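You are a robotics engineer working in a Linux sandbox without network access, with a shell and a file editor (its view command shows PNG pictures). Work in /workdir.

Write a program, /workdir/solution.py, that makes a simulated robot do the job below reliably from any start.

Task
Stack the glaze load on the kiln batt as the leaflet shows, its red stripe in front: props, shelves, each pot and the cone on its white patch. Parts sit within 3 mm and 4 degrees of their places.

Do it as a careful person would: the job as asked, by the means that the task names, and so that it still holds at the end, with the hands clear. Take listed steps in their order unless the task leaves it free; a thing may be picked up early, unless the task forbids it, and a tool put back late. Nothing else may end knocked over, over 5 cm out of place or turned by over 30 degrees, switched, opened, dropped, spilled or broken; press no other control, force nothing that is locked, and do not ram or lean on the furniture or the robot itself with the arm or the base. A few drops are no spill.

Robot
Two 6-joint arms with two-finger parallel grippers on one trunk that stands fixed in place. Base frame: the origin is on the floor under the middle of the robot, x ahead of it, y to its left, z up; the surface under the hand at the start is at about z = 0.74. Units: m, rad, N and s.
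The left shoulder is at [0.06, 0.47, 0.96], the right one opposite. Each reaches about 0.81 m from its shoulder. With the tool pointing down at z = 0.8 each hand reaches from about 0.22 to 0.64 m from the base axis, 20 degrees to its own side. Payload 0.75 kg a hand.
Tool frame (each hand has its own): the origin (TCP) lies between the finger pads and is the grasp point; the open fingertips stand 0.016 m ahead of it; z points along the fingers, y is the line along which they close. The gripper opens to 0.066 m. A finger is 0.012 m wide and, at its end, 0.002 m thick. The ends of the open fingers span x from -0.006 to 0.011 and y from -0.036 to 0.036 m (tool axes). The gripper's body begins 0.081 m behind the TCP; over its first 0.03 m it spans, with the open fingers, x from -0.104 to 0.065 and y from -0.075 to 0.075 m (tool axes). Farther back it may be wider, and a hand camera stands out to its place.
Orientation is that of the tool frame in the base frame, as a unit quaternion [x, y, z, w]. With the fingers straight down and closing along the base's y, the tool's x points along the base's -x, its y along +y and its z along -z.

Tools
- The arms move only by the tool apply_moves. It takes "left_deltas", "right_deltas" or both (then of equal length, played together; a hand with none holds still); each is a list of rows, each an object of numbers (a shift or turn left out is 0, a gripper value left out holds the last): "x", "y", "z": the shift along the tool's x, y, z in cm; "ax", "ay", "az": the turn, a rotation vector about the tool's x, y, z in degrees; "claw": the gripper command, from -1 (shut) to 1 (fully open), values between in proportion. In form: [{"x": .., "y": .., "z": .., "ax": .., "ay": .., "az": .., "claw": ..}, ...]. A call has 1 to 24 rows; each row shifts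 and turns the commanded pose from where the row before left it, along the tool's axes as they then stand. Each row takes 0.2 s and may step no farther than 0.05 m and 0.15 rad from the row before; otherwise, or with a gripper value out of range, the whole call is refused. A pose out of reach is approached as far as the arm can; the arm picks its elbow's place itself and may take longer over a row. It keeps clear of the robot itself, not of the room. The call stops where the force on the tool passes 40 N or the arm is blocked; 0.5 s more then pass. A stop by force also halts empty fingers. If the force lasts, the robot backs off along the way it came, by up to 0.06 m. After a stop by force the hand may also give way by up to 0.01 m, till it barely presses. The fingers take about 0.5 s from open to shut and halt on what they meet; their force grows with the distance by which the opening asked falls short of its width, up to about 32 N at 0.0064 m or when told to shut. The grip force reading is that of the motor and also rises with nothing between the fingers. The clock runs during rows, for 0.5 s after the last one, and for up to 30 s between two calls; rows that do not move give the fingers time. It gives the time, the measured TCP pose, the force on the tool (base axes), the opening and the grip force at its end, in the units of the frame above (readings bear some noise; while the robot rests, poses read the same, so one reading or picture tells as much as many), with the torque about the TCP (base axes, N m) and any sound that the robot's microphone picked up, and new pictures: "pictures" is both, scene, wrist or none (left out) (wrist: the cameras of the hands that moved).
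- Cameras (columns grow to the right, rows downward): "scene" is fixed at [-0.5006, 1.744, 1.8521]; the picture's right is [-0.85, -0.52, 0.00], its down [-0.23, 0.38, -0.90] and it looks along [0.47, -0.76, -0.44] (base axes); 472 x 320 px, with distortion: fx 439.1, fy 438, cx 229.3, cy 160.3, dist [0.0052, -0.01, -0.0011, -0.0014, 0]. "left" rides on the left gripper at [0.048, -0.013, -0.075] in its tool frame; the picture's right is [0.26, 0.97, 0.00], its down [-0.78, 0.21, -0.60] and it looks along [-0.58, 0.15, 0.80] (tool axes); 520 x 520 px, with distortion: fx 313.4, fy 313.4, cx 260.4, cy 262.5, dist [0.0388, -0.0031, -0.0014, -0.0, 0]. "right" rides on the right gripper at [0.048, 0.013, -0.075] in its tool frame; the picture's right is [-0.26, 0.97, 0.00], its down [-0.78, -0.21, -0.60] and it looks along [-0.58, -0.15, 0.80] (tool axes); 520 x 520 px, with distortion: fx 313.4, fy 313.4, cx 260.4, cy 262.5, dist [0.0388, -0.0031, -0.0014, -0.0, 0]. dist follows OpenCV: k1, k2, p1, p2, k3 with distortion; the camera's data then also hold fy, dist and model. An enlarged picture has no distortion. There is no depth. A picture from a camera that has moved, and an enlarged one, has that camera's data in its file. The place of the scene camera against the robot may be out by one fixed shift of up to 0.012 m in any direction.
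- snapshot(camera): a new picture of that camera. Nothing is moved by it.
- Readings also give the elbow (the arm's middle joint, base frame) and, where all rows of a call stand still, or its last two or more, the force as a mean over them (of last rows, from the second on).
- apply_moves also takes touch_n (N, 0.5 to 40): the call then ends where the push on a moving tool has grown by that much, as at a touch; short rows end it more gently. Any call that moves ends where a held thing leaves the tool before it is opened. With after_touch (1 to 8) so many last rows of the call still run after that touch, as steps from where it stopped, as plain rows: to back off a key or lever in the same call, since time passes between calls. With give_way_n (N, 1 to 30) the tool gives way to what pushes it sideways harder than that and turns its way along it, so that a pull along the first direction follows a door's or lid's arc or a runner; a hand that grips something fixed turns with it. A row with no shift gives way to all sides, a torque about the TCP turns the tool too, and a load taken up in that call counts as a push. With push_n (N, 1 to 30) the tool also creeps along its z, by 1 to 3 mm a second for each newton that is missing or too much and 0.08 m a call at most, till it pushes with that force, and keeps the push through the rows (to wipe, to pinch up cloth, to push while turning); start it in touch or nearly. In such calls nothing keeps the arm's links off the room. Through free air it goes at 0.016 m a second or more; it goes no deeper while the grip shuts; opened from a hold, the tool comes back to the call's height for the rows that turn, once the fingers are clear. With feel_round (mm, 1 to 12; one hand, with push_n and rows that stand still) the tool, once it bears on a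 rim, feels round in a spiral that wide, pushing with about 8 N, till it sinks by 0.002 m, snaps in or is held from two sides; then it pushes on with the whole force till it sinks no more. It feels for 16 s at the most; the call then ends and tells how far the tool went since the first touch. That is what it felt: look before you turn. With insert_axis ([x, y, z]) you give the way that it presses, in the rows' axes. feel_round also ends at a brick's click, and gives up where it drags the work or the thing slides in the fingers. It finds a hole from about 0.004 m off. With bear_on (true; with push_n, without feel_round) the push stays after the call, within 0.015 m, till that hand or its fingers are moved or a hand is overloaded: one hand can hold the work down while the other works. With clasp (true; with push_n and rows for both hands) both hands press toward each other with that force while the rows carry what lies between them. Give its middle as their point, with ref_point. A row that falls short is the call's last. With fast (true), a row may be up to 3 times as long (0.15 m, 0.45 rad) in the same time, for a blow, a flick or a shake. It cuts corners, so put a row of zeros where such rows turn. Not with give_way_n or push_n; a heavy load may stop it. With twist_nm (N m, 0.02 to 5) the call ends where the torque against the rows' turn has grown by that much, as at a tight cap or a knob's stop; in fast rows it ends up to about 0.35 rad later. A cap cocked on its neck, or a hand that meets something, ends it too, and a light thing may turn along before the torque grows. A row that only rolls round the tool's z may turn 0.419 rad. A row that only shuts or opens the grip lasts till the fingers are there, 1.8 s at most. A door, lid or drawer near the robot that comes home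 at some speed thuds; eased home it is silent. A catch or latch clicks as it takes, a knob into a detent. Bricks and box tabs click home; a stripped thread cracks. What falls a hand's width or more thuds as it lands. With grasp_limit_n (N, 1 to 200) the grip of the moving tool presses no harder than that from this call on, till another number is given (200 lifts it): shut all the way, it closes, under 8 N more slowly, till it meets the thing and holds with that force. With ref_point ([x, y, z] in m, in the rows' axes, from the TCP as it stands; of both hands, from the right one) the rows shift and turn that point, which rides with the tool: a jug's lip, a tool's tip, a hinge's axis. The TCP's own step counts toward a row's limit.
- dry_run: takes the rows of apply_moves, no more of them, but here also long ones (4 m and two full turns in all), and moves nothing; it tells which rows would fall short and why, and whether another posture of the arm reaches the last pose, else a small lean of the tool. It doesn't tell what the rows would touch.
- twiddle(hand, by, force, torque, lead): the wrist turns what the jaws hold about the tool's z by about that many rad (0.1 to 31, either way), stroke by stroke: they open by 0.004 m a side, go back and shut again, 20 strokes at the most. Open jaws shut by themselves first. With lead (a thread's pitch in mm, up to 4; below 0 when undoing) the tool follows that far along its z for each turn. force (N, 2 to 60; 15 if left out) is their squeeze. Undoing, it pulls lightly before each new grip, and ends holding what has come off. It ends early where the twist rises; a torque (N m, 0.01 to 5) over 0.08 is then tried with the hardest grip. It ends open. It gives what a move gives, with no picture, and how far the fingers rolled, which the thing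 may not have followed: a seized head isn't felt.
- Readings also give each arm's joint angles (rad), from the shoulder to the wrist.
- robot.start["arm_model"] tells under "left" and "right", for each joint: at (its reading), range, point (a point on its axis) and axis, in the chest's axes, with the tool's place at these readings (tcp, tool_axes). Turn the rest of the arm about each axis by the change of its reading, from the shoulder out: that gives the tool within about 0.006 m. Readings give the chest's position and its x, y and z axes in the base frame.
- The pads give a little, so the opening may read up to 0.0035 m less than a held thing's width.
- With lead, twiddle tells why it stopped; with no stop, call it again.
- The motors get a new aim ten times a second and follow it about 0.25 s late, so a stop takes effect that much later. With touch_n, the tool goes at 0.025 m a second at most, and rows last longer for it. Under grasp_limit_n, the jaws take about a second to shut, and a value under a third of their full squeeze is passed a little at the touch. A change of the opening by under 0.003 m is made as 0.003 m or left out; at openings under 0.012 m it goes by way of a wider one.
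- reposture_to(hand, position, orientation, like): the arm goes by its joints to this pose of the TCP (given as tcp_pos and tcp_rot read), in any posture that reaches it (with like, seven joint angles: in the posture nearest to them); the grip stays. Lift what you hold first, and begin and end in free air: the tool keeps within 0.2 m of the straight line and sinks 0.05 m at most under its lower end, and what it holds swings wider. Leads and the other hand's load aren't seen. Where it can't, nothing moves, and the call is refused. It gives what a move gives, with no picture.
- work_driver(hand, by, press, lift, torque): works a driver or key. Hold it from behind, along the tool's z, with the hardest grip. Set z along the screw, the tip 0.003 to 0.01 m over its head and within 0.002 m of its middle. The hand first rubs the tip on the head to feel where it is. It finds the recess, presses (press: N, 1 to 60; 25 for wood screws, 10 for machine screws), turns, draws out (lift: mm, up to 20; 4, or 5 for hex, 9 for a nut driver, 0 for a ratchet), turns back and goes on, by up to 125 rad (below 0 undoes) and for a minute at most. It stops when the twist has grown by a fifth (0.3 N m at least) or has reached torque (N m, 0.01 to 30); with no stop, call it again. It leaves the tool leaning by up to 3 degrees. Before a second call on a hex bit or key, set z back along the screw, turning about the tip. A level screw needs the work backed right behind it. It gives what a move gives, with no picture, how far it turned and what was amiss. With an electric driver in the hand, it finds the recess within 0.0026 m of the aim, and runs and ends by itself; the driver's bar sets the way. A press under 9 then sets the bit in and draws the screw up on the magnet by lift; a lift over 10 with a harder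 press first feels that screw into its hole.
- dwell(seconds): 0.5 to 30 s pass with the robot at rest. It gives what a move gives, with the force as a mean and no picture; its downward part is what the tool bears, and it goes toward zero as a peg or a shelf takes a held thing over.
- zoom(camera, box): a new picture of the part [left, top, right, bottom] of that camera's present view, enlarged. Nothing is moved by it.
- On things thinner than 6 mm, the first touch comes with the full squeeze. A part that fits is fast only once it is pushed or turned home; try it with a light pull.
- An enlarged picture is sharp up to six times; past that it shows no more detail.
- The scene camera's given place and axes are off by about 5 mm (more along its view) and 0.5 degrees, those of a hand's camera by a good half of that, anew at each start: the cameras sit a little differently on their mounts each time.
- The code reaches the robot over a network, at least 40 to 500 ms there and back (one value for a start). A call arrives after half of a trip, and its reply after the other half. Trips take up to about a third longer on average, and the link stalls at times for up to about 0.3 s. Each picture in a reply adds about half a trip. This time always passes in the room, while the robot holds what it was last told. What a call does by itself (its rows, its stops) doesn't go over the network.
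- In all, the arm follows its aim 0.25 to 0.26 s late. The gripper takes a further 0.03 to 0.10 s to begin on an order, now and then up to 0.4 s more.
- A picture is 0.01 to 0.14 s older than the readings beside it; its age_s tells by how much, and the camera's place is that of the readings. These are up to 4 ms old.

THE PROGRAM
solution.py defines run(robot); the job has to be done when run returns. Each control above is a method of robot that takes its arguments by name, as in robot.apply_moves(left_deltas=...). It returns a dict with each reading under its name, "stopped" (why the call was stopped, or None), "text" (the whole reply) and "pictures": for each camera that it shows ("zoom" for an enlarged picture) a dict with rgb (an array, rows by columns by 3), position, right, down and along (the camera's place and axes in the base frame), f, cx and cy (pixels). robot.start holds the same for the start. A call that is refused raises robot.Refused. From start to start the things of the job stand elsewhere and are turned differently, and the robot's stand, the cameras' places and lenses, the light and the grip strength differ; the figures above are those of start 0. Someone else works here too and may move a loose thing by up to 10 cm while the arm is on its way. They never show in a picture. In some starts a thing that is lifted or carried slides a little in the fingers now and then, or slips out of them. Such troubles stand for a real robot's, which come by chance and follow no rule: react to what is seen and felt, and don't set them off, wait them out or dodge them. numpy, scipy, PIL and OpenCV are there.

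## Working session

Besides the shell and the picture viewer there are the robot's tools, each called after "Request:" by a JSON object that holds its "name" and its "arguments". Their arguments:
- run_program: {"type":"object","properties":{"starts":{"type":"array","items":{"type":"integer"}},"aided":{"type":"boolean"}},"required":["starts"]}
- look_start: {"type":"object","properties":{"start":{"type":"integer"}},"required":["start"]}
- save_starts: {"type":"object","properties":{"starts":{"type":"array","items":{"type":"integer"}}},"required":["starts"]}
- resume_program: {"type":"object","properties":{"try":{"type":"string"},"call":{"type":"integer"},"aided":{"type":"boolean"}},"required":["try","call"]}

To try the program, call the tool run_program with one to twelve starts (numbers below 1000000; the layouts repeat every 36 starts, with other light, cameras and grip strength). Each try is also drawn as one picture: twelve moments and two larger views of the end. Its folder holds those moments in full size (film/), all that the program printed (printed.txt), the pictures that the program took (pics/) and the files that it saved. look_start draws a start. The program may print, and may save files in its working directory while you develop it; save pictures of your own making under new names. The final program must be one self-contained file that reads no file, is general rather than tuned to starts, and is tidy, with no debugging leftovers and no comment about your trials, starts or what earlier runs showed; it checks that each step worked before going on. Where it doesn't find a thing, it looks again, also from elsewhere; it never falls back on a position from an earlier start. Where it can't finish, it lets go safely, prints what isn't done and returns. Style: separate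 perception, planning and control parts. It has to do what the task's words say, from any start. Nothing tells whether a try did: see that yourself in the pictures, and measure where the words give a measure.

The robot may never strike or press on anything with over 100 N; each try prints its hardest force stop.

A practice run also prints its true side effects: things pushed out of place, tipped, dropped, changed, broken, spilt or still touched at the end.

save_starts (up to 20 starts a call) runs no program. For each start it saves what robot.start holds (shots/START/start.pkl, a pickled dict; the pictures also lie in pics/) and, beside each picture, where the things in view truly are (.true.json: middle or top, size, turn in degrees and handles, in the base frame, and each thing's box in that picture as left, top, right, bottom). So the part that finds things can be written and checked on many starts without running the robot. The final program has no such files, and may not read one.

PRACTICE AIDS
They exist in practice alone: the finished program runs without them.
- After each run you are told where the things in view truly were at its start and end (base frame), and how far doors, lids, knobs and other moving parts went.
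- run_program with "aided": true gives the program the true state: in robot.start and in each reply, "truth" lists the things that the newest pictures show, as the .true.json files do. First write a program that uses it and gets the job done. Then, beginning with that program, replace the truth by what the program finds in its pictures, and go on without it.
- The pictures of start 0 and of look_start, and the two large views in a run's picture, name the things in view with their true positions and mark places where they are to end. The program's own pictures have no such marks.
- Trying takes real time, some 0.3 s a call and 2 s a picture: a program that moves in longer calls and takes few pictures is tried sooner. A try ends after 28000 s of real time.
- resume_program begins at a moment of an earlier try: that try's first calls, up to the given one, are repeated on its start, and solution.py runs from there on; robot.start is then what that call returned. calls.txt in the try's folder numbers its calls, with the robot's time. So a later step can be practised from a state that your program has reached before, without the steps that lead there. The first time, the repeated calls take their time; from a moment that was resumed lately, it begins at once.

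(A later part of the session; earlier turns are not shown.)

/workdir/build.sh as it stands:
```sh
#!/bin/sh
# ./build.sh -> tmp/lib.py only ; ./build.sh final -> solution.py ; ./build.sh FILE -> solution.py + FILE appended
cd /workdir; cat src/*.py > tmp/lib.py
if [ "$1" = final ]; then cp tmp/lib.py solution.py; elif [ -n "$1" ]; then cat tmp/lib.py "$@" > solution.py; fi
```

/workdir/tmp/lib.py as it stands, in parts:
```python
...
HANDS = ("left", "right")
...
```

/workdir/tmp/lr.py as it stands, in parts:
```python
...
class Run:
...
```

```bash
cd /workdir; awk '/^\[(3[5-9]|4[0-9]|5[0-9]|6[0-2]) /' runs/019_start207/dev.txt | cut -c1-130;  awk '/^\[(42[0-9]|43[0-9]|44[0-9]|45[0-9]) /' runs/019_start205/dev.txt | cut -c1-130; cat > tmp/t27.py <<'E'
from lr import *
R=Run('019_start207')
for i in range(41,48):
    c=R.C[i]; print(i,[ (h,np.array(c[h+'_tcp_pos'])*1e3,c[h+'_wrist_force'],c[h+'_gripper_width'],c[h+'_joint angles']) for h in HANDS if abs(c[h+'_tcp_pos'][1])<.3],[x['centre'] for x in c.get('truth',[]) if 'batt' in x['name']])
E
cd tmp; python3 t27.py
```

```text
[38 121s] AGAIN batt 3
[41 129s] sighted batt [509  80 762] tilt0 yaw9 err[-8.4  3.3 -0.7] T0 Y8
[41 129s] PULL to [498.4  52.3 752. ] 10
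[41 129s] reach left lean0 w12 batt [509  80 762] tilt0 yaw9 err[-8.4  3.3 -0.7] T0 Y8
[46 136s] SETBACK something is in the way to the batt
[47 137s] AGAIN batt 3
[50 144s] sighted batt [509  80 762] tilt0 yaw9 err[-8.4  3.3 -0.5] T0 Y8
[50 144s] PULL to [498.4  52.3 752. ] 10
[50 144s] reach left lean0 w12 batt [509  80 762] tilt0 yaw9 err[-8.4  3.3 -0.5] T0 Y8
[55 154s]   at grasp [-0.8  0.3 -0.8] share 0.77 open 27.7
[56 155s]   shut 11.7 23.1
[421 971s]   lined [ 0.4 -0.5  2.2] calls 2
[422 973s]   open moved [-0.  -0.3 -0.2]
[426 984s] located 0.69 cone [280 -23 849] tilt0 yaw0 err[ 1.2 -2.9  0.1] T0 Y0
[426 984s] OFF cone [ 1.5 -0.9  0. ] tilt0.1 yaw1.5 fit0.57 TRUE [ 1.6 -1.6 -0. ] T0 Y1
[426 984s] reach right lean14 w28 cone [280 -23 849] tilt0 yaw0 err[ 1.2 -2.9  0.1] T0 Y0
[431 999s]   at grasp [-0.2  0.1 -0.3] share 0.78 open 43.9
[432 1000s]   shut 26.6 12.7
[433 1003s]   inhand [-0.1 -0.1 -0.2] [0.  0.7 2.2] share 0.79 w 26.6
[433 1003s] SETBACK the cone is held the wrong way for its place
[444 1016s]   touch [0.3 1.8 0.2] [-2.5, -4.7, 5.1]
[446 1018s]   open moved [1.  0.4 0.3]
[447 1021s] AGAIN cone 3
[450 1030s] located 0.71 cone [280 -21 849] tilt0 yaw3 err[ 0.4 -3.6  0.2] T0 Y2
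[450 1030s] OFF cone [1.5 1.4 0.2] tilt0.1 yaw3.8 fit0.96 TRUE [ 2.5  1.4 -0. ] T0 Y3
[450 1030s] reach right lean-14 w28 cone [280 -21 849] tilt0 yaw3 err[ 0.4 -3.6  0.2] T0 Y2
[456 1047s]   at grasp [-0.6 -0.6 -0.8] share 0.75 open 43.6
[457 1049s]   shut 26.3 15.4
41 [('left', array([481.6,  65. , 940.2]), [-0.5, 0.3, 0.3], 0.0657, [0.771, 0.927, 0.0, 0.487, -0.017, 1.665, 0.541])] [[0.517, 0.077, 0.763]]
42 [('left', array([535.3, 146. , 805.2]), [9.2, -5.3, -2.0], 0.0657, [0.607, 0.96, 0.0, 0.874, -0.026, 1.279, -0.065])] [[0.517, 0.077, 0.763]]
43 [('left', array([538.5, 144.3, 796.5]), [0.4, -1.9, -1.0], 0.0657, [0.604, 0.962, 0.0, 0.902, -0.019, 1.22, -0.077])] [[0.517, 0.077, 0.763]]
44 [('left', array([538.9, 144.3, 796.2]), [4.7, -3.9, 0.1], 0.0277, [0.604, 0.962, 0.0, 0.902, -0.019, 1.216, -0.077])] [[0.517, 0.077, 0.763]]
45 [('left', array([543.9, 142.1, 797.9]), [-6.7, 4.4, 1.2], 0.0277, [0.602, 0.965, 0.0, 0.892, -0.021, 1.204, -0.08])] [[0.517, 0.077, 0.763]]
46 [('left', array([542. , 146.4, 796.7]), [-0.3, 0.9, 0.8], 0.0277, [0.599, 0.967, 0.0, 0.894, -0.024, 1.222, -0.079])] [[0.517, 0.077, 0.763]]
47 [('left', array([543.3, 145.1, 818.3]), [1.9, -0.5, -3.4], 0.0277, [0.599, 0.944, 0.0, 0.862, -0.021, 1.272, -0.082])] [[0.517, 0.077, 0.763]]
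```

```bash
cd /workdir; ./build.sh final; wc -l solution.py; grep -n -i -E "truth|open\(\"|pickle|debug|TODO|start [0-9]" solution.py; md5sum solution.py; ls runs/019_start207 | head -20; head -c 600 runs/019_start207/calls.txt
```

```text
2633 solution.py
1927d93924ad120aea8ba4dcddd034b2  solution.py
calls.txt
dev.pkl
dev.txt
film
film.png
pics
printed.txt
solution.py
state46.pkl
1 0.8 s reposture_to
2 1.6 s reposture_to
3 5.4 s apply_moves
4 7.6 s apply_moves
5 10.2 s apply_moves
6 12.9 s apply_moves
7 15.3 s apply_moves
8 17.6 s apply_moves
9 19.2 s apply_moves
10 20.9 s apply_moves
11 23.1 s apply_moves
12 25.6 s apply_moves
13 28.0 s apply_moves
14 30.6 s apply_moves
15 36.6 s apply_moves
16 40.2 s apply_moves
17 46.2 s apply_moves
18 49.9 s apply_moves
19 54.2 s apply_moves
20 59.0 s apply_moves
21 61.6 s apply_moves
22 66.7 s apply_moves
23 70.6 s apply_moves
24 101.7 s apply_moves
25 106.3 s apply_moves
26 107.6 s apply_moves
27 108.9 s apply_moves
28 110.0 s ap
```

Request:
{"name": "run_program", "arguments": {"starts": [320,322,323,324,326,331,328,330]}}

```text
start 320: the program ran to its end; ended at 1312 s after 568 calls; force stops 0; side effects: none; picture: runs/020_start320/film.png
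truly, at the start (base frame, m): kiln batt with a red stripe middle [0.455, 0.0, 0.763], turned -90.0 degrees; kiln prop middle [0.399, 0.361, 0.784], turned -162.0 degrees; kiln prop middle [0.412, 0.279, 0.784], turned -171.0 degrees; kiln prop middle [0.405, 0.21, 0.784], turned -90.0 degrees; kiln prop middle [0.405, 0.15, 0.784], turned -90.0 degrees; half shelf middle [0.626, 0.234, 0.757], turned -111.0 degrees; half shelf middle [0.485, 0.24, 0.757], turned -90.0 degrees; pink tea cup middle [0.334, -0.012, 0.762], turned -6.0 degrees; green tea cup middle [0.335, -0.131, 0.762], turned 16.0 degrees; blue bud vase middle [0.493, -0.452, 0.761], turned 177.0 degrees; yellow bud vase middle [0.607, -0.316, 0.787], turned 100.0 degrees; purple ink pot middle [0.479, -0.139, 0.769], turned 106.0 degrees; ink pot lid middle [0.495, -0.245, 0.765], turned -90.0 degrees; witness cone middle [0.393, -0.29, 0.781], turned 147.0 degrees; ware board middle [0.525, 0.0, 0.746], turned -90.0 degrees
truly, at the end (base frame, m): kiln batt with a red stripe middle [0.285, -0.006, 0.751], turned -89.0 degrees; kiln prop middle [0.253, -0.081, 0.786], turned -126.0 degrees; kiln prop middle [0.25, 0.067, 0.786], turned -168.0 degrees; kiln prop middle [0.321, -0.079, 0.786], turned -119.0 degrees; kiln prop middle [0.318, 0.069, 0.786], turned -106.0 degrees; half shelf middle [0.252, -0.008, 0.815], turned -89.0 degrees; half shelf middle [0.32, -0.006, 0.815], turned -89.0 degrees; pink tea cup middle [0.318, -0.005, 0.776], turned 56.0 degrees; blue bud vase middle [0.32, 0.025, 0.855], turned -151.0 degrees; yellow bud vase middle [0.321, -0.036, 0.855], turned 171.0 degrees; purple ink pot middle [0.251, 0.024, 0.837], turned 62.0 degrees; ink pot lid middle [0.251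, 0.024, 0.86], turned -106.0 degrees; witness cone middle [0.252, -0.039, 0.849], turned -89.0 degrees; carton leaflet middle [0.57, 0.736, 0.873], turned 180.0 degrees
The load is stacked.

start 322: the program ran to its end; ended at 1230 s after 543 calls; force stops 0; side effects: none; picture: runs/020_start322/film.png
truly, at the start (base frame, m): kiln batt with a red stripe middle [0.505, -0.05, 0.763], turned -90.0 degrees; kiln prop middle [0.465, 0.35, 0.772], turned 101.0 degrees; kiln prop middle [0.455, 0.22, 0.784], turned -90.0 degrees; kiln prop middle [0.455, 0.16, 0.784], turned -90.0 degrees; kiln prop middle [0.455, 0.1, 0.784], turned -90.0 degrees; half shelf middle [0.625, 0.19, 0.757], turned -90.0 degrees; half shelf middle [0.535, 0.19, 0.757], turned -90.0 degrees; pink tea cup middle [0.375, -0.211, 0.762], turned -67.0 degrees; green tea cup middle [0.383, -0.074, 0.762], turned -96.0 degrees; blue bud vase middle [0.6, -0.414, 0.787], turned 67.0 degrees; yellow bud vase middle [0.664, -0.325, 0.787], turned -55.0 degrees; purple ink pot middle [0.547, -0.21, 0.769], turned -90.0 degrees; ink pot lid middle [0.585, -0.284, 0.765], turned 162.0 degrees; witness cone middle [0.453, -0.335, 0.781], turned -178.0 degrees; ware board middle [0.575, -0.05, 0.746], turned -90.0 degrees
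truly, at the end (base frame, m): kiln batt with a red stripe middle [0.314, 0.006, 0.751], turned -89.0 degrees; kiln prop middle [0.282, -0.069, 0.786], turned 68.0 degrees; kiln prop middle [0.278, 0.079, 0.786], turned -116.0 degrees; kiln prop middle [0.349, -0.067, 0.786], turned -115.0 degrees; kiln prop middle [0.346, 0.082, 0.786], turned -109.0 degrees; half shelf middle [0.28, 0.004, 0.815], turned -88.0 degrees; half shelf middle [0.347, 0.007, 0.815], turned -89.0 degrees; pink tea cup middle [0.347, 0.007, 0.776], turned -60.0 degrees; green tea cup middle [0.279, 0.005, 0.776], turned -100.0 degrees; blue bud vase middle [0.348, 0.039, 0.855], turned 100.0 degrees; yellow bud vase middle [0.348, -0.023, 0.855], turned -9.0 degrees; purple ink pot middle [0.28, 0.036, 0.837], turned -101.0 degrees; ink pot lid middle [0.28, 0.036, 0.86], turned -167.0 degrees; witness cone middle [0.28, -0.026, 0.849], turned -88.0 degrees; carton leaflet middle [0.62, 0.686, 0.873], turned 180.0 degrees
The load is stacked.

start 323: the program ran to its end; ended at 1148 s after 555 calls; force stops 0; side effects: none; picture: runs/020_start323/film.png
truly, at the start (base frame, m): kiln batt with a red stripe middle [0.461, -0.008, 0.763], turned -90.0 degrees; kiln prop middle [0.408, 0.349, 0.784], turned 22.0 degrees; kiln prop middle [0.411, 0.262, 0.784], turned -90.0 degrees; kiln prop middle [0.427, 0.208, 0.784], turned -139.0 degrees; kiln prop middle [0.411, 0.142, 0.784], turned -90.0 degrees; half shelf middle [0.581, 0.232, 0.757], turned -90.0 degrees; half shelf middle [0.491, 0.232, 0.757], turned -90.0 degrees; pink tea cup middle [0.35, -0.249, 0.762], turned -42.0 degrees; green tea cup middle [0.344, 0.132, 0.762], turned -60.0 degrees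; blue bud vase middle [0.39, -0.414, 0.775], turned 48.0 degrees; yellow bud vase middle [0.641, -0.36, 0.787], turned 14.0 degrees; purple ink pot middle [0.503, -0.168, 0.769], turned -90.0 degrees; ink pot lid middle [0.549, -0.234, 0.765], turned 164.0 degrees; witness cone middle [0.416, -0.333, 0.781], turned -90.0 degrees; ware board middle [0.531, -0.008, 0.746], turned -90.0 degrees
truly, at the end (base frame, m): kiln batt with a red stripe middle [0.281, 0.002, 0.751], turned -90.0 degrees; kiln prop middle [0.248, -0.072, 0.786], turned 43.0 degrees; kiln prop middle [0.247, 0.076, 0.786], turned -84.0 degrees; kiln prop middle [0.316, -0.072, 0.786], turned 140.0 degrees; kiln prop middle [0.315, 0.076, 0.786], turned -85.0 degrees; half shelf middle [0.248, 0.002, 0.815], turned -90.0 degrees; half shelf middle [0.316, 0.002, 0.815], turned -89.0 degrees; pink tea cup middle [0.316, 0.002, 0.776], turned -42.0 degrees; green tea cup middle [0.246, 0.003, 0.776], turned 42.0 degrees; blue bud vase middle [0.317, 0.033, 0.855], turned 97.0 degrees; yellow bud vase middle [0.317, -0.028, 0.855], turned 74.0 degrees; purple ink pot middle [0.248, 0.032, 0.837], turned -122.0 degrees; ink pot lid middle [0.248, 0.032, 0.86], turned 149.0 degrees; witness cone middle [0.248, -0.03, 0.849], turned -88.0 degrees; carton leaflet middle [0.57, 0.736, 0.873], turned 180.0 degrees
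The load is stacked.

start 324: the program ran to its end; ended at 1311 s after 431 calls; force stops 0; side effects: none; picture: runs/020_start324/film.png
truly, at the start (base frame, m): kiln batt with a red stripe middle [0.505, 0.05, 0.763], turned -90.0 degrees; kiln prop middle [0.474, 0.403, 0.784], turned -72.0 degrees; kiln prop middle [0.455, 0.32, 0.784], turned -90.0 degrees; kiln prop middle [0.473, 0.258, 0.784], turned 67.0 degrees; kiln prop middle [0.455, 0.2, 0.784], turned -90.0 degrees; half shelf middle [0.641, 0.293, 0.757], turned -113.0 degrees; half shelf middle [0.535, 0.29, 0.757], turned -90.0 degrees; pink tea cup middle [0.379, -0.116, 0.762], turned -4.0 degrees; green tea cup middle [0.462, -0.149, 0.774], turned -7.0 degrees; blue bud vase middle [0.403, -0.345, 0.775], turned -77.0 degrees; yellow bud vase middle [0.475, -0.365, 0.775], turned -119.0 degrees; purple ink pot middle [0.547, -0.11, 0.769], turned -90.0 degrees; ink pot lid middle [0.692, -0.177, 0.765], turned -148.0 degrees; witness cone middle [0.46, -0.275, 0.781], turned -90.0 degrees; ware board middle [0.575, 0.05, 0.746], turned -90.0 degrees
truly, at the end (base frame, m): kiln batt with a red stripe middle [0.319, -0.008, 0.751], turned -92.0 degrees; kiln prop middle [0.282, -0.08, 0.786], turned -149.0 degrees; kiln prop middle [0.288, 0.068, 0.786], turned -146.0 degrees; kiln prop middle [0.356, 0.066, 0.786], turned -122.0 degrees; half shelf middle [0.664, 0.343, 0.757], turned -113.0 degrees; half shelf middle [0.353, -0.009, 0.815], turned -92.0 degrees; pink tea cup middle [0.352, -0.009, 0.776], turned -48.0 degrees; green tea cup middle [0.285, -0.007, 0.776], turned 12.0 degrees; blue bud vase middle [0.403, -0.345, 0.775], turned -77.0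 degrees; witness cone middle [0.46, -0.275, 0.781], turned -90.0 degrees
Not done, because the half shelf can't be taken where it is. Not in place: half shelf, blue vase, yellow vase, ink pot, cone, lid.

start 326: the program ran to its end; ended at 1142 s after 563 calls; force stops 0; side effects: none; picture: runs/020_start326/film.png
truly, at the start (base frame, m): kiln batt with a red stripe middle [0.555, -0.05, 0.763], turned -90.0 degrees; kiln prop middle [0.486, 0.355, 0.772], turned 44.0 degrees; kiln prop middle [0.505, 0.22, 0.784], turned -90.0 degrees; kiln prop middle [0.505, 0.16, 0.784], turned -90.0 degrees; kiln prop middle [0.505, 0.1, 0.784], turned -90.0 degrees; half shelf middle [0.709, 0.192, 0.757], turned -111.0 degrees; half shelf middle [0.585, 0.19, 0.757], turned -90.0 degrees; pink tea cup middle [0.439, -0.225, 0.762], turned 27.0 degrees; green tea cup middle [0.436, -0.127, 0.762], turned -93.0 degrees; blue bud vase middle [0.471, -0.356, 0.787], turned 81.0 degrees; yellow bud vase middle [0.541, -0.377, 0.787], turned -162.0 degrees; purple ink pot middle [0.597, -0.21, 0.769], turned -90.0 degrees; ink pot lid middle [0.569, -0.283, 0.765], turned -122.0 degrees; witness cone middle [0.511, -0.451, 0.769], turned -103.0 degrees; ware board middle [0.625, -0.05, 0.746], turned -90.0 degrees
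truly, at the end (base frame, m): kiln batt with a red stripe middle [0.322, -0.006, 0.751], turned -89.0 degrees; kiln prop middle [0.289, -0.08, 0.786], turned -52.0 degrees; kiln prop middle [0.287, 0.068, 0.786], turned -125.0 degrees; kiln prop middle [0.357, -0.08, 0.786], turned -109.0 degrees; kiln prop middle [0.355, 0.068, 0.786], turned -108.0 degrees; half shelf middle [0.288, -0.007, 0.815], turned -89.0 degrees; half shelf middle [0.357, -0.006, 0.815], turned -89.0 degrees; pink tea cup middle [0.356, -0.005, 0.776], turned 40.0 degrees; green tea cup middle [0.288, -0.006, 0.776], turned -75.0 degrees; blue bud vase middle [0.356, 0.026, 0.855], turned 113.0 degrees; yellow bud vase middle [0.357, -0.036, 0.855], turned -108.0 degrees; purple ink pot middle [0.287, 0.025, 0.837], turned 45.0 degrees; ink pot lid middle [0.288, 0.025, 0.86], turned -77.0 degrees; witness cone middle [0.289, -0.038, 0.849], turned -90.0 degrees; carton leaflet middle [0.67, 0.686, 0.873], turned 180.0 degrees
The load is stacked.

start 331: the program ran to its end; ended at 1044 s after 461 calls; force stops 0; side effects: none; picture: runs/020_start331/film.png
truly, at the start (base frame, m): kiln batt with a red stripe middle [0.505, 0.15, 0.763], turned -90.0 degrees; kiln prop middle [0.455, 0.48, 0.784], turned -90.0 degrees; kiln prop middle [0.473, 0.407, 0.784], turned -133.0 degrees; kiln prop middle [0.455, 0.36, 0.784], turned -90.0 degrees; kiln prop middle [0.47, 0.307, 0.784], turned 134.0 degrees; half shelf middle [0.625, 0.39, 0.757], turned -90.0 degrees; half shelf middle [0.535, 0.39, 0.757], turned -90.0 degrees; pink tea cup middle [0.426, -0.072, 0.774], turned 0.0 degrees; green tea cup middle [0.356, 0.007, 0.762], turned -107.0 degrees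; blue bud vase middle [0.541, -0.217, 0.787], turned 99.0 degrees; yellow bud vase middle [0.375, -0.188, 0.775], turned 132.0 degrees; purple ink pot middle [0.528, -0.009, 0.769], turned -116.0 degrees; ink pot lid middle [0.545, -0.095, 0.765], turned -90.0 degrees; witness cone middle [0.46, -0.175, 0.781], turned -90.0 degrees; ware board middle [0.575, 0.15, 0.746], turned -90.0 degrees
truly, at the end (base frame, m): kiln batt with a red stripe middle [0.298, -0.013, 0.751], turned -92.0 degrees; kiln prop middle [0.261, -0.086, 0.786], turned 157.0 degrees; kiln prop middle [0.267, 0.062, 0.786], turned 173.0 degrees; kiln prop middle [0.329, -0.089, 0.786], turned 147.0 degrees; kiln prop middle [0.335, 0.059, 0.786], turned 118.0 degrees; half shelf middle [0.264, -0.012, 0.815], turned -92.0 degrees; half shelf middle [0.332, -0.016, 0.815], turned -92.0 degrees; pink tea cup middle [0.332, -0.015, 0.776], turned -12.0 degrees; green tea cup middle [0.264, -0.011, 0.776], turned -165.0 degrees; blue bud vase middle [0.333, 0.016, 0.855], turned 128.0 degrees; yellow bud vase middle [0.331, -0.046, 0.855], turned 177.0 degrees; purple ink pot middle [0.265, 0.019, 0.837], turned -129.0 degrees; ink pot lid middle [0.265, 0.019, 0.86], turned -30.0 degrees; witness cone middle [0.263, -0.043, 0.849], turned -91.0 degrees
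The load is stacked.

start 328: the program ran to its end; ended at 1219 s after 528 calls; force stops 0; side effects: none; picture: runs/020_start328/film.png
truly, at the start (base frame, m): kiln batt with a red stripe middle [0.505, -0.05, 0.763], turned -90.0 degrees; kiln prop middle [0.462, 0.356, 0.772], turned -116.0 degrees; kiln prop middle [0.455, 0.22, 0.784], turned -90.0 degrees; kiln prop middle [0.455, 0.16, 0.784], turned -90.0 degrees; kiln prop middle [0.468, 0.104, 0.784], turned 12.0 degrees; half shelf middle [0.625, 0.19, 0.757], turned -90.0 degrees; half shelf middle [0.535, 0.19, 0.757], turned -90.0 degrees; pink tea cup middle [0.436, -0.29, 0.774], turned 127.0 degrees; green tea cup middle [0.483, -0.194, 0.774], turned -6.0 degrees; blue bud vase middle [0.547, -0.452, 0.775], turned -21.0 degrees; yellow bud vase middle [0.696, -0.383, 0.787], turned 45.0 degrees; purple ink pot middle [0.547, -0.21, 0.769], turned -90.0 degrees; ink pot lid middle [0.545, -0.295, 0.765], turned -90.0 degrees; witness cone middle [0.472, -0.453, 0.772], turned 48.0 degrees; ware board middle [0.575, -0.05, 0.746], turned -90.0 degrees
truly, at the end (base frame, m): kiln batt with a red stripe middle [0.31, 0.008, 0.751], turned -89.0 degrees; kiln prop middle [0.277, -0.068, 0.786], turned -156.0 degrees; kiln prop middle [0.275, 0.08, 0.786], turned -120.0 degrees; kiln prop middle [0.345, -0.066, 0.786], turned -105.0 degrees; kiln prop middle [0.343, 0.082, 0.786], turned 1.0 degrees; half shelf middle [0.277, 0.006, 0.815], turned -89.0 degrees; half shelf middle [0.344, 0.008, 0.815], turned -89.0 degrees; pink tea cup middle [0.343, 0.008, 0.776], turned 158.0 degrees; green tea cup middle [0.276, 0.007, 0.776], turned 38.0 degrees; blue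 bud vase middle [0.344, 0.039, 0.855], turned 31.0 degrees; yellow bud vase middle [0.344, -0.023, 0.855], turned 88.0 degrees; purple ink pot middle [0.276, 0.037, 0.837], turned -115.0 degrees; ink pot lid middle [0.276, 0.037, 0.86], turned -53.0 degrees; witness cone middle [0.277, -0.025, 0.849], turned -89.0 degrees; carton leaflet middle [0.62, 0.686, 0.873], turned 180.0 degrees
The load is stacked.

start 330: the program ran to its end; ended at 1232 s after 583 calls; force stops 0; side effects: none; picture: runs/020_start330/film.png
truly, at the start (base frame, m): kiln batt with a red stripe middle [0.446, 0.021, 0.763], turned -13.0 degrees; kiln prop middle [0.415, 0.434, 0.754], turned -3.0 degrees; kiln prop middle [0.405, 0.27, 0.784], turned -90.0 degrees; kiln prop middle [0.405, 0.21, 0.784], turned -90.0 degrees; kiln prop middle [0.405, 0.15, 0.784], turned -90.0 degrees; half shelf middle [0.596, 0.227, 0.757], turned -81.0 degrees; half shelf middle [0.485, 0.24, 0.757], turned -90.0 degrees; pink tea cup middle [0.347, -0.232, 0.767], turned 58.0 degrees; green tea cup middle [0.374, -0.147, 0.774], turned -85.0 degrees; blue bud vase middle [0.438, -0.425, 0.775], turned 131.0 degrees; yellow bud vase middle [0.522, -0.462, 0.761], turned -6.0 degrees; purple ink pot middle [0.496, -0.112, 0.769], turned -3.0 degrees; ink pot lid middle [0.454, -0.229, 0.765], turned -144.0 degrees; witness cone middle [0.425, -0.311, 0.781], turned 103.0 degrees; ware board middle [0.525, 0.0, 0.746], turned -90.0 degrees
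truly, at the end (base frame, m): kiln batt with a red stripe middle [0.288, -0.004, 0.751], turned -89.0 degrees; kiln prop middle [0.256, -0.079, 0.786], turned -142.0 degrees; kiln prop middle [0.253, 0.069, 0.786], turned -119.0 degrees; kiln prop middle [0.324, -0.078, 0.786], turned -113.0 degrees; kiln prop middle [0.321, 0.07, 0.786], turned -95.0 degrees; half shelf middle [0.255, -0.006, 0.815], turned -89.0 degrees; half shelf middle [0.323, -0.004, 0.815], turned -89.0 degrees; pink tea cup middle [0.322, -0.004, 0.776], turned 65.0 degrees; green tea cup middle [0.254, -0.006, 0.776], turned -110.0 degrees; blue bud vase middle [0.322, 0.028, 0.855], turned 169.0 degrees; yellow bud vase middle [0.323, -0.035, 0.855], turned 174.0 degrees; purple ink pot middle [0.254, 0.025, 0.837], turned -40.0 degrees; ink pot lid middle [0.254, 0.026, 0.86], turned -157.0 degrees; witness cone middle [0.255, -0.037, 0.849], turned -88.0 degrees; carton leaflet middle [0.57, 0.736, 0.873], turned 180.0 degrees
The load is stacked.
```

```bash
cd /workdir; ls; wc -l src/*; ls runs | tail -30; cat build.sh
```

```text
build.sh
pics
runs
shots
solution.py
src
start0
tmp
   173 src/00_head.py
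   227 src/10_shapes.py
    81 src/11_dims.py
   211 src/20_view.py
   210 src/30_belief.py
   362 src/40_eyes.py
   143 src/48_leaflet.py
   348 src/50_plan.py
   149 src/55_haul.py
   137 src/60_hand.py
   351 src/70_skills.py
   241 src/80_job.py
  2633 total
017_start155
017_start158
017_start160
017_start162
017_start164
017_start168
018_start181
018_start183
018_start185
018_start190
018_start192
018_start193
018_start195
018_start196
019_start197
019_start201
019_start203
019_start205
019_start206
019_start207
019_start209
019_start211
020_start320
020_start322
020_start323
020_start324
020_start326
020_start328
020_start330
020_start331
#!/bin/sh
# ./build.sh -> tmp/lib.py only ; ./build.sh final -> solution.py ; ./build.sh FILE -> solution.py + FILE appended
cd /workdir; cat src/*.py > tmp/lib.py
if [ "$1" = final ]; then cp tmp/lib.py solution.py; elif [ -n "$1" ]; then cat tmp/lib.py "$@" > solution.py; fi
```

```bash
cd /workdir; cat src/50_plan.py
```

```text
@dataclass(frozen=True)
class Grip:
    """How the fingers take a shape, in mm: its width, the height that they close on, how far their
    tips reach past that point and the height that the tips stay above; and their force in N."""
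    width: float
    height: float
    depth: float
    lowest: float
    force: float

    @property
    def openings(self):
        """Openings that leave the thing free, the tightest first."""
        return [min(WIDEST, (self.width + room) * MM) for room in (7, 10, 13, 16)]


# A shape is stacked with its first grip; the others are for when it lies where that one doesn't fit.
GRIPS = {PROP: [Grip(28, 53, 9, 30, 25), Grip(23, 36, 6, 15, 25), Grip(23, 20, 6, 5, 25)],
         CUP: [Grip(51.5, 35, 9, 15, 20), Grip(50.5, 24, 4, 8, 20)],
         VASE: [Grip(43, 28, 9, 10, 20), Grip(20, 59, 6, 45, 20)],
         INK_POT: [Grip(46, 20, 9, 6, 20)],
         LID: [Grip(15, 20.5, 6, 14, 20), Grip(43, 8, 5, 1.5, 20)],
         CONE: [Grip(28, 5, 3.5, 1.5, 15), Grip(13, 19, 5, 11, 15)],
         SHELF: [Grip(56, 5, 3.5, 1.5, 40)]}
PEG_GRIP = Grip(12, 17, 2.5, 14.5, 40)
# How far above its place a shape is lined up: over its pegs or its pot's mouth, or just clear of its patch.
HOVERS = {PROP: 11.5 * MM, SHELF: 11.5 * MM, LID: 6.5 * MM, CUP: 1.3 * MM, VASE: 1.3 * MM, INK_POT: 1.3 * MM,
          CONE: 1.3 * MM}
# From how far a tilt a shape that is let go surely drops onto its foot.
ROCKS = {PROP: 9 * DEG, CUP: 22 * DEG, VASE: 10 * DEG, INK_POT: 28 * DEG, LID: 50 * DEG, CONE: 30 * DEG, SHELF: 0.0}
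PAD = np.array([3.4, 0, 16]) * MM
TIP_CORNERS = np.array([(-1.5, 0, 16), (8.4, 0, 16)]) * MM
WIDEST = 66 * MM
LEANS = np.array([0, 7, 14, -7, 21, -14, 28, -21, 35, -28, 42, -35, 49, -42, 56, 65, 77, -77, 90, -90,
                  103, -103, 135, -135]) * DEG
HEADINGS = np.arange(24) * 15 * DEG
STAND_EDGE = np.array([(STAND_FRONT, y, STAND_TOP) for y in np.arange(-0.6, 0.6, 0.01)])


@dataclass
class Grasp:
    """A grip, and the tool's pose in the frame of the thing."""
    grip: Grip
    tool: np.ndarray


def grasp_of(grip, heading, lean, at=(0, 0)):
    rotation = tool_rotation(heading, lean)
    tool = pose((*at, grip.height * MM) - rotation @ (PAD - UP * grip.depth * MM), rotation)
    return Grasp(grip, shifted(tool, UP * max(0, grip.lowest * MM - carry(tool, TIP_CORNERS)[:, 2].min())))


def backed(tool, distance):
    return shifted(tool, -distance * tool[:3, 2])


def lean_of(tool):
    """The angle between the fingers and straight down."""
    return np.pi - tilt_of(tool)


def lean_cost(lean):
    return (lean / (25 * DEG)) ** 2


def spins_of(shape, exact):
    """The turns about its own axis that a thing may be set down in."""
    if shape is SHELF:
        return [0, np.pi]
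    return [0] if shape is CONE and exact else HEADINGS


@dataclass
class Transfer:
    """A hand, its grasp, and where the thing is to go."""
    hand: str = None
    grasp: Grasp = None
    goal: np.ndarray = None
    cost: float = np.inf


class Planner:
    """Chooses grasps, viewpoints, spare places and paths from what is believed."""

    CRUISE_GAP = 18 * MM

    def __init__(self, belief):
        self.belief = belief

    # ---- what the arm can reach

    def posture(self, hand, tool):
        arm = self.belief.arms[hand]
        if arm.kinematics.margin(arm.kinematics.solve(tool)) < -0.3:
            return None
        angles = arm.motor_angles(tool)
        return angles if arm.kinematics.margin(angles) >= 0 else None

    def bearing(self, hand, point):
        """Direction and distance of a point from the shoulder, seen from above."""
        x, y = point[:2] - self.belief.arms[hand].kinematics.shoulder[:2]
        return np.arctan2(y, x), np.hypot(x, y)

    def nearest_hand(self, point):
        return min(HANDS, key=lambda hand: self.bearing(hand, point)[1])

    def drawn_in(self, hand, tool):
        """The posture for a pose, moved toward the middle of the arm's range if it is outside; or None."""
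        bearing, distance = self.bearing(hand, tool[:3, 3] - 0.2 * tool[:3, 2])
        inward = turn("z", bearing)[:, 0] * np.sign(0.38 - distance)
        postures = (self.posture(hand, shifted(tool, inward * step)) for step in np.arange(0, 0.08, 4 * MM))
        return next((angles for angles in postures if angles is not None), None)

    # ---- what it would touch

    def obstacles(self, without=()):
        return np.vstack([STAND_EDGE] + [carry(thing.pose, thing.shape.skin)
                                         for thing in self.belief.standing() if thing not in without])

    @staticmethod
    def gap(obstacles, shape, placed, within=0.03):
        """The distance of a shape from the obstacles' points, up to a limit."""
        local = carry(inverse(placed), obstacles)
        low, high = shape.bounds
        local = local[((local > low - within) & (local < high + within)).all(1)]
        return shape.distance(local).min(initial=within)

    def headroom(self, shape, placed):
        """How far the corners of a shape stay above the table, the flat things and the surroundings."""
        corners = carry(placed, shape.corners)
        return (corners[:, 2] - np.maximum(self.belief.floor(corners), self.belief.surroundings(corners))).min()

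    def hand_gap(self, obstacles, tool, opening):
        """The hand's distance from all that it would pass on its way down to this pose."""
        blades = fingers(round(opening / MM))
        higher = obstacles[obstacles[:, 2] > carry(tool, blades.corners)[:, 2].min()]
        return min(self.gap(higher, blades, tool), self.gap(higher, HAND_BODY, tool),
                   self.headroom(HAND_BODY, tool) - 5 * MM)

    def effort(self, hand, tool, opening, obstacles):
        """How awkward it is to work at this pose: to come, to go, and to lift."""
        if tool[2, 2] > -0.3:
            return np.inf
        margin = np.inf
        for place in (tool, backed(tool, 0.07), shifted(tool, UP * 0.025)):
            angles = self.posture(hand, place)
            if angles is None:
                return np.inf
            margin = min(margin, self.belief.arms[hand].kinematics.margin(angles))
        ways = (0, 0.025) if lean_of(tool) < 20 * DEG else (0, 0.025, 0.06, 0.1)
        gap = min(self.hand_gap(obstacles, place, opening)
                  for place in (shifted(tool, UP * 0.025), *(backed(tool, way) for way in ways)))
        if margin < 0.02 or gap < 2 * MM:
            return np.inf
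        strain = (max(0, 0.2 - margin) / 0.15) ** 2 + 0.1 * (angles[3] ** 2 + angles[5] ** 2)
        return strain + lean_cost(lean_of(tool)) + (tool[2, 1] / 0.2) ** 2 + (max(0, 16 - gap / MM) / 6) ** 2

    def opening_at(self, thing, grip, tool):
        """The opening that keeps the fingers farthest from both the thing and its neighbours."""
        obstacles = self.obstacles([thing])
        return max(grip.openings,
                   key=lambda opening: min((opening - grip.width * MM) / 2, self.hand_gap(obstacles, tool, opening)))

    def opening_over(self, thing, grip, tool):
        """The widest opening, and so the best view, that keeps clear of a thing's neighbours."""
        obstacles = self.obstacles([thing])
        return next((opening for opening in np.linspace(WIDEST, grip.openings[0], 5)
                     if self.hand_gap(obstacles, tool, opening) > 6 * MM), grip.openings[0])

    def top_near(self, point):
        """The height of the highest thing round a point."""
        obstacles = self.obstacles()[len(STAND_EDGE):]
        return obstacles[np.linalg.norm(obstacles[:, :2] - point[:2], axis=1) < 0.045, 2].max(initial=TABLE_Z)

    # ---- grasping and placing

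    def grasps(self, thing, grip, lean):
        """Grasps whose fingers close about level and stay above what the thing rests on."""
        def fits(grasp):
            tool = thing.pose @ grasp.tool
            return abs(tool[2, 1]) < (0.5 if thing.shape is SHELF else 0.15) \
                or abs(tool[2, 1]) < 0.55 and carry(tool, blades.corners)[:, 2].min() > ground + 1.5 * MM

        blades, ground = fingers(round(grip.openings[-1] / MM)), carry(thing.pose, thing.shape.skin)[:, 2].min()
        if thing.shape is SHELF:
            headings = (np.pi / 2, -np.pi / 2)
        else:
            headings = HEADINGS + np.arctan2(thing.pose[2, 1], thing.pose[2, 0])
        return list(filter(fits, (grasp_of(grip, heading, lean) for heading in headings)))

    def tipped(self, thing, placed, grasp):
        """An upright pose, tilted as far as is safe where that spares the tool a steep lean."""
        tool = placed @ grasp.tool
        tilt = np.clip(lean_of(tool) - 30 * DEG, 0, ROCKS[thing.shape])
        if not tilt or not is_upright(placed):
            return placed
        rotation = Rotation.from_rotvec(unit(np.cross(tool[:3, 2], -UP)) * tilt).as_matrix() @ placed[:3, :3]
        return pose(placed[:3, 3] - UP * (thing.shape.skin @ rotation[2]).min(), rotation)

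    def placing(self, hand, thing, grasp, goal, exact, obstacles):
        """The easiest way to set a thing down at a goal, given the grasp."""
        best = Transfer()
        for spin in spins_of(thing.shape, exact):
            placed = goal @ flat_pose(0, 0, 0, spin)
            if abs((placed @ grasp.tool)[2, 1]) < 0.3:
                placed = placed if exact else self.tipped(thing, placed, grasp)
                cost = self.effort(hand, placed @ grasp.tool, grasp.grip.openings[0], obstacles)
                if cost < best.cost:
                    best = Transfer(hand, grasp, placed, cost)
        return best

    @staticmethod
    def shyness(thing, grasp):
        """The extra cost of a grasp that is like one that has failed."""
        return sum(4 * np.exp(-4 * ((thing.pose @ grasp.tool - tool) ** 2).sum()) for tool in thing.mishaps)

    def pickings(self, hand, thing, grip, lean, obstacles):
        """The grasps of one lean that can be made, each with its cost, the easiest first."""
        picks = [(self.shyness(thing, grasp) + self.effort(hand, thing.pose @ grasp.tool, grip.openings[0], obstacles),
                  grasp) for grasp in self.grasps(thing, grip, lean)]
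        return sorted((pick for pick in picks if np.isfinite(pick[0])), key=lambda pick: pick[0])

    def transfer(self, thing, grip, goals, exact, steepest, obstacles):
        """The easiest single move of a thing. `goals` lists, for each hand, costs and poses to end in."""
        best = Transfer()
        for lean, hand in itertools.product(LEANS[np.abs(LEANS) <= steepest], goals):
            _, distance = self.bearing(hand, thing.pose[:3, 3])
            if distance > 0.8 or lean_cost(abs(lean) - tilt_of(thing.pose)) >= best.cost:
                continue
            picks = self.pickings(hand, thing, grip, lean, obstacles)
            for (cost, grasp), (extra, goal) in itertools.product(
                    picks[:1] if len(spins_of(thing.shape, exact)) > 2 else picks, goals[hand]):
                if cost + extra < best.cost:
                    option = self.placing(hand, thing, grasp, goal, exact, obstacles)
                    option.cost += cost + extra
                    best = min(best, option, key=lambda plan: plan.cost)
        return best

    def setting_home(self, thing, goal):
        """A move of a thing straight to its place in the stack."""
        steepest = (15 if thing.shape is SHELF else 30) * DEG
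        goals = dict.fromkeys(HANDS, [(0, goal)])
        return self.transfer(thing, GRIPS[thing.shape][0], goals, True, steepest, self.obstacles([thing]))

    def spare_places(self, hand, thing, near, reserved, count=3):
        """Free, level spots in easy reach and near a point, each with a cost. `reserved` are points to avoid."""
        side = np.sign(self.belief.arms[hand].kinematics.shoulder[1])
        spots = np.array(box_corners(np.arange(0.27, 0.6, 0.02), side * np.arange(0.1, 0.46, 0.02), [0.0]))
        ring = spokes(12) * (thing.shape.radius + 0.015)
        levels = self.belief.floor((spots[:, None] + ring).reshape(-1, 3), without=thing).reshape(len(spots), -1)
        spots[:, 2] = levels.max(1)
        taken = np.vstack([reserved, self.obstacles([thing, *(t for t in self.belief.things if t.shape is BOARD)])])
        room = cKDTree(taken[:, :2]).query(spots[:, :2])[0] - thing.shape.radius
        reach = np.array([self.bearing(hand, spot)[1] for spot in spots])
        costs = ((0.08 - room).clip(0) / 0.03) ** 2 + ((reach - 0.42) / 0.1) ** 2 \
            + np.linalg.norm(spots[:, :2] - near[:2], axis=1) / 0.3
        costs[(np.ptp(levels, axis=1) > 2 * MM) | (room < 0.02)] = np.inf
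        return [(costs[row], spots[row]) for row in np.argsort(costs)[:count] if np.isfinite(costs[row])]

    def setting_aside(self, thing, reserved, ignored=()):
        """A move to a spare place: upright, or else lying so that it can be stood up from there."""
        obstacles, grips = self.obstacles([thing, *ignored]), GRIPS[thing.shape]
        places = {hand: self.spare_places(hand, thing, thing.pose[:3, 3], reserved) for hand in HANDS}
        upright = {hand: [(cost, pose(spot)) for cost, spot in places[hand]] for hand in HANDS}

        def first_plan(mover, goals, steepest):
            plans = (self.transfer(mover, grip, goals, False, steepest * DEG, obstacles) for grip in grips)
            return next((plan for plan in plans if plan.hand), Transfer())

        plan = first_plan(thing, upright, {SHELF: 22, LID: 104}.get(thing.shape, 80))
        if plan.hand or is_upright(thing.pose) or thing.shape in FLATS:
            return plan
        lying = {hand: [] for hand in HANDS}
        for hand, heading in itertools.product(HANDS, HEADINGS[::2]):
            rotation = turn("z", heading) @ turn("y", RESTING_TILTS[thing.shape][0] * DEG)
            for _, spot in places[hand][:1]:
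                laid = self.belief.rested(thing, pose(spot - rotation @ thing.shape.middle, rotation))
                onward = first_plan(Thing(thing.name, thing.shape, pose=laid), {hand: upright[hand][:1]}, 104)
                lying[hand].append((onward.cost, laid))
        return first_plan(thing, lying, 180)

    def drawing(self, shelf):
        """A hand and its tool poses that draw a far shelf nearer, the open fingertips on its top; or None."""
        hand = self.nearest_hand(shelf.pose[:3, 3])
        bearing, distance = self.bearing(hand, shelf.pose[:3, 3])
        across = yaw_of(shelf.pose) + np.pi * (abs(wrap(yaw_of(shelf.pose) - bearing)) > np.pi / 2)
        frame, obstacles = flat_pose(*shelf.pose[:3, 3], across), self.obstacles([shelf])
        higher = obstacles[obstacles[:, 2] > frame[2, 3] + SHELF.height / 2]
        for lean, length, veer in itertools.product(np.arange(14, 45, 3) * DEG, (1.0, 0.6, 0.35), (0, 0.5, -0.5)):
            pull = length * np.clip(distance - 0.52, 0.04, 0.16)
            frames = [frame @ flat_pose(-way, veer * way, 0) for way in np.linspace(0, pull, 5)]
            rotation = tool_rotation(0, lean)
            pressing = pose((-8 * MM, 0, SHELF_TOP * MM) - rotation @ TIP_CORNERS[1], rotation)
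            tools = [place @ pressing for place in frames]
            level = np.ptp(self.belief.floor(carry(frames[-1], SHELF.corners), without=shelf)) < 2 * MM
            postures = [self.posture(hand, shifted(tool, UP * rise)) for tool in tools for rise in (-0.015, 0.03)]
            if level and all(angles is not None for angles in postures) \
                    and all(self.gap(higher, SHELF, place) > 5 * MM for place in frames[1:]) \
                    and all(self.hand_gap(obstacles, tool, WIDEST) > 2 * MM for tool in tools):
                return hand, tools
        return None

    # ---- looking and travelling

    def viewpoint(self, hand, target, distance, swing=0.0, lean=-12 * DEG):
        """A tool pose that shows the target in the open half of the picture, as near to the wish as can be."""
        mount, obstacles = self.belief.arms[hand].mount, self.obstacles()
        sight = carry(mount, (0, 0, 0)) + distance * unit(mount[:3, 2] + 0.9 * UP)
        trials = itertools.product(np.arange(0, 70, 6) * DEG, (0, 0.03, 0.06, 0.1), (1, 0.5, 0))
        for extra, back, share in sorted(trials, key=lambda t: t[0] / 0.3 + t[1] / 0.05 + 2 * (1 - t[2])):
            rotation = tool_rotation(self.bearing(hand, target)[0] + share * swing, lean + extra)
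            tool = backed(pose(target - rotation @ sight, rotation), back)
            if self.posture(hand, tool) is not None and self.free(obstacles, tool, WIDEST, None):
                return tool
        return None

    def free(self, obstacles, tool, opening, load):
        solids = [(fingers(round(opening / MM)), tool), (HAND_BODY, tool)]
        solids += [(load.shape, tool @ load.pose)] if load else []
        return all(min(self.gap(obstacles, *solid), self.headroom(*solid)) >= self.CRUISE_GAP for solid in solids)

    def line(self, hand, start, end, step=0.012):
        """Postures along a straight line between two tool poses, or None."""
        twist = to_twist(inverse(start) @ end)
        count = int(max(np.linalg.norm(twist[:3]) / step, np.linalg.norm(twist[3:]) / 0.06)) + 1
        path = [self.drawn_in(hand, blend(start, end, share)) for share in np.arange(1, count + 1) / count]
        return None if any(angles is None for angles in path) else path

    def route(self, hand, angles, goal, opening, load):
        """Straight up, across at the lowest height that clears everything, and straight down; or None."""
        arm, obstacles = self.belief.arms[hand], self.obstacles()
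        start = arm.tool(angles)
        for level in min(start[2, 3], goal[2, 3]) + np.arange(0, 0.3, 0.015):
            above = [shifted(tool, UP * max(0, level - tool[2, 3])) for tool in (start, goal)]
            ends = [angles if level <= start[2, 3] else self.drawn_in(hand, above[0]), self.drawn_in(hand, above[1])]
            if ends[0] is None or ends[1] is None:
                continue
            count = int(max(np.linalg.norm((above[1] - above[0])[:3, 3]) / 0.03, np.abs(ends[1] - ends[0]).max() / 0.1))
            shares = np.linspace(0, 1, count + 3)[1:]
            across = ends[0] + np.outer((shares + np.sin(shares * np.pi / 2) ** 2) / 2, ends[1] - ends[0])
            if all(self.free(obstacles, arm.tool(posture), opening, load) for posture in across):
                up = self.line(hand, start, above[0], 0.02) if level > start[2, 3] else []
                down = self.line(hand, above[1], goal, 0.02) if level > goal[2, 3] else []
                if up is not None and down is not None:
                    return [*up, *across, *down]
        return None
```

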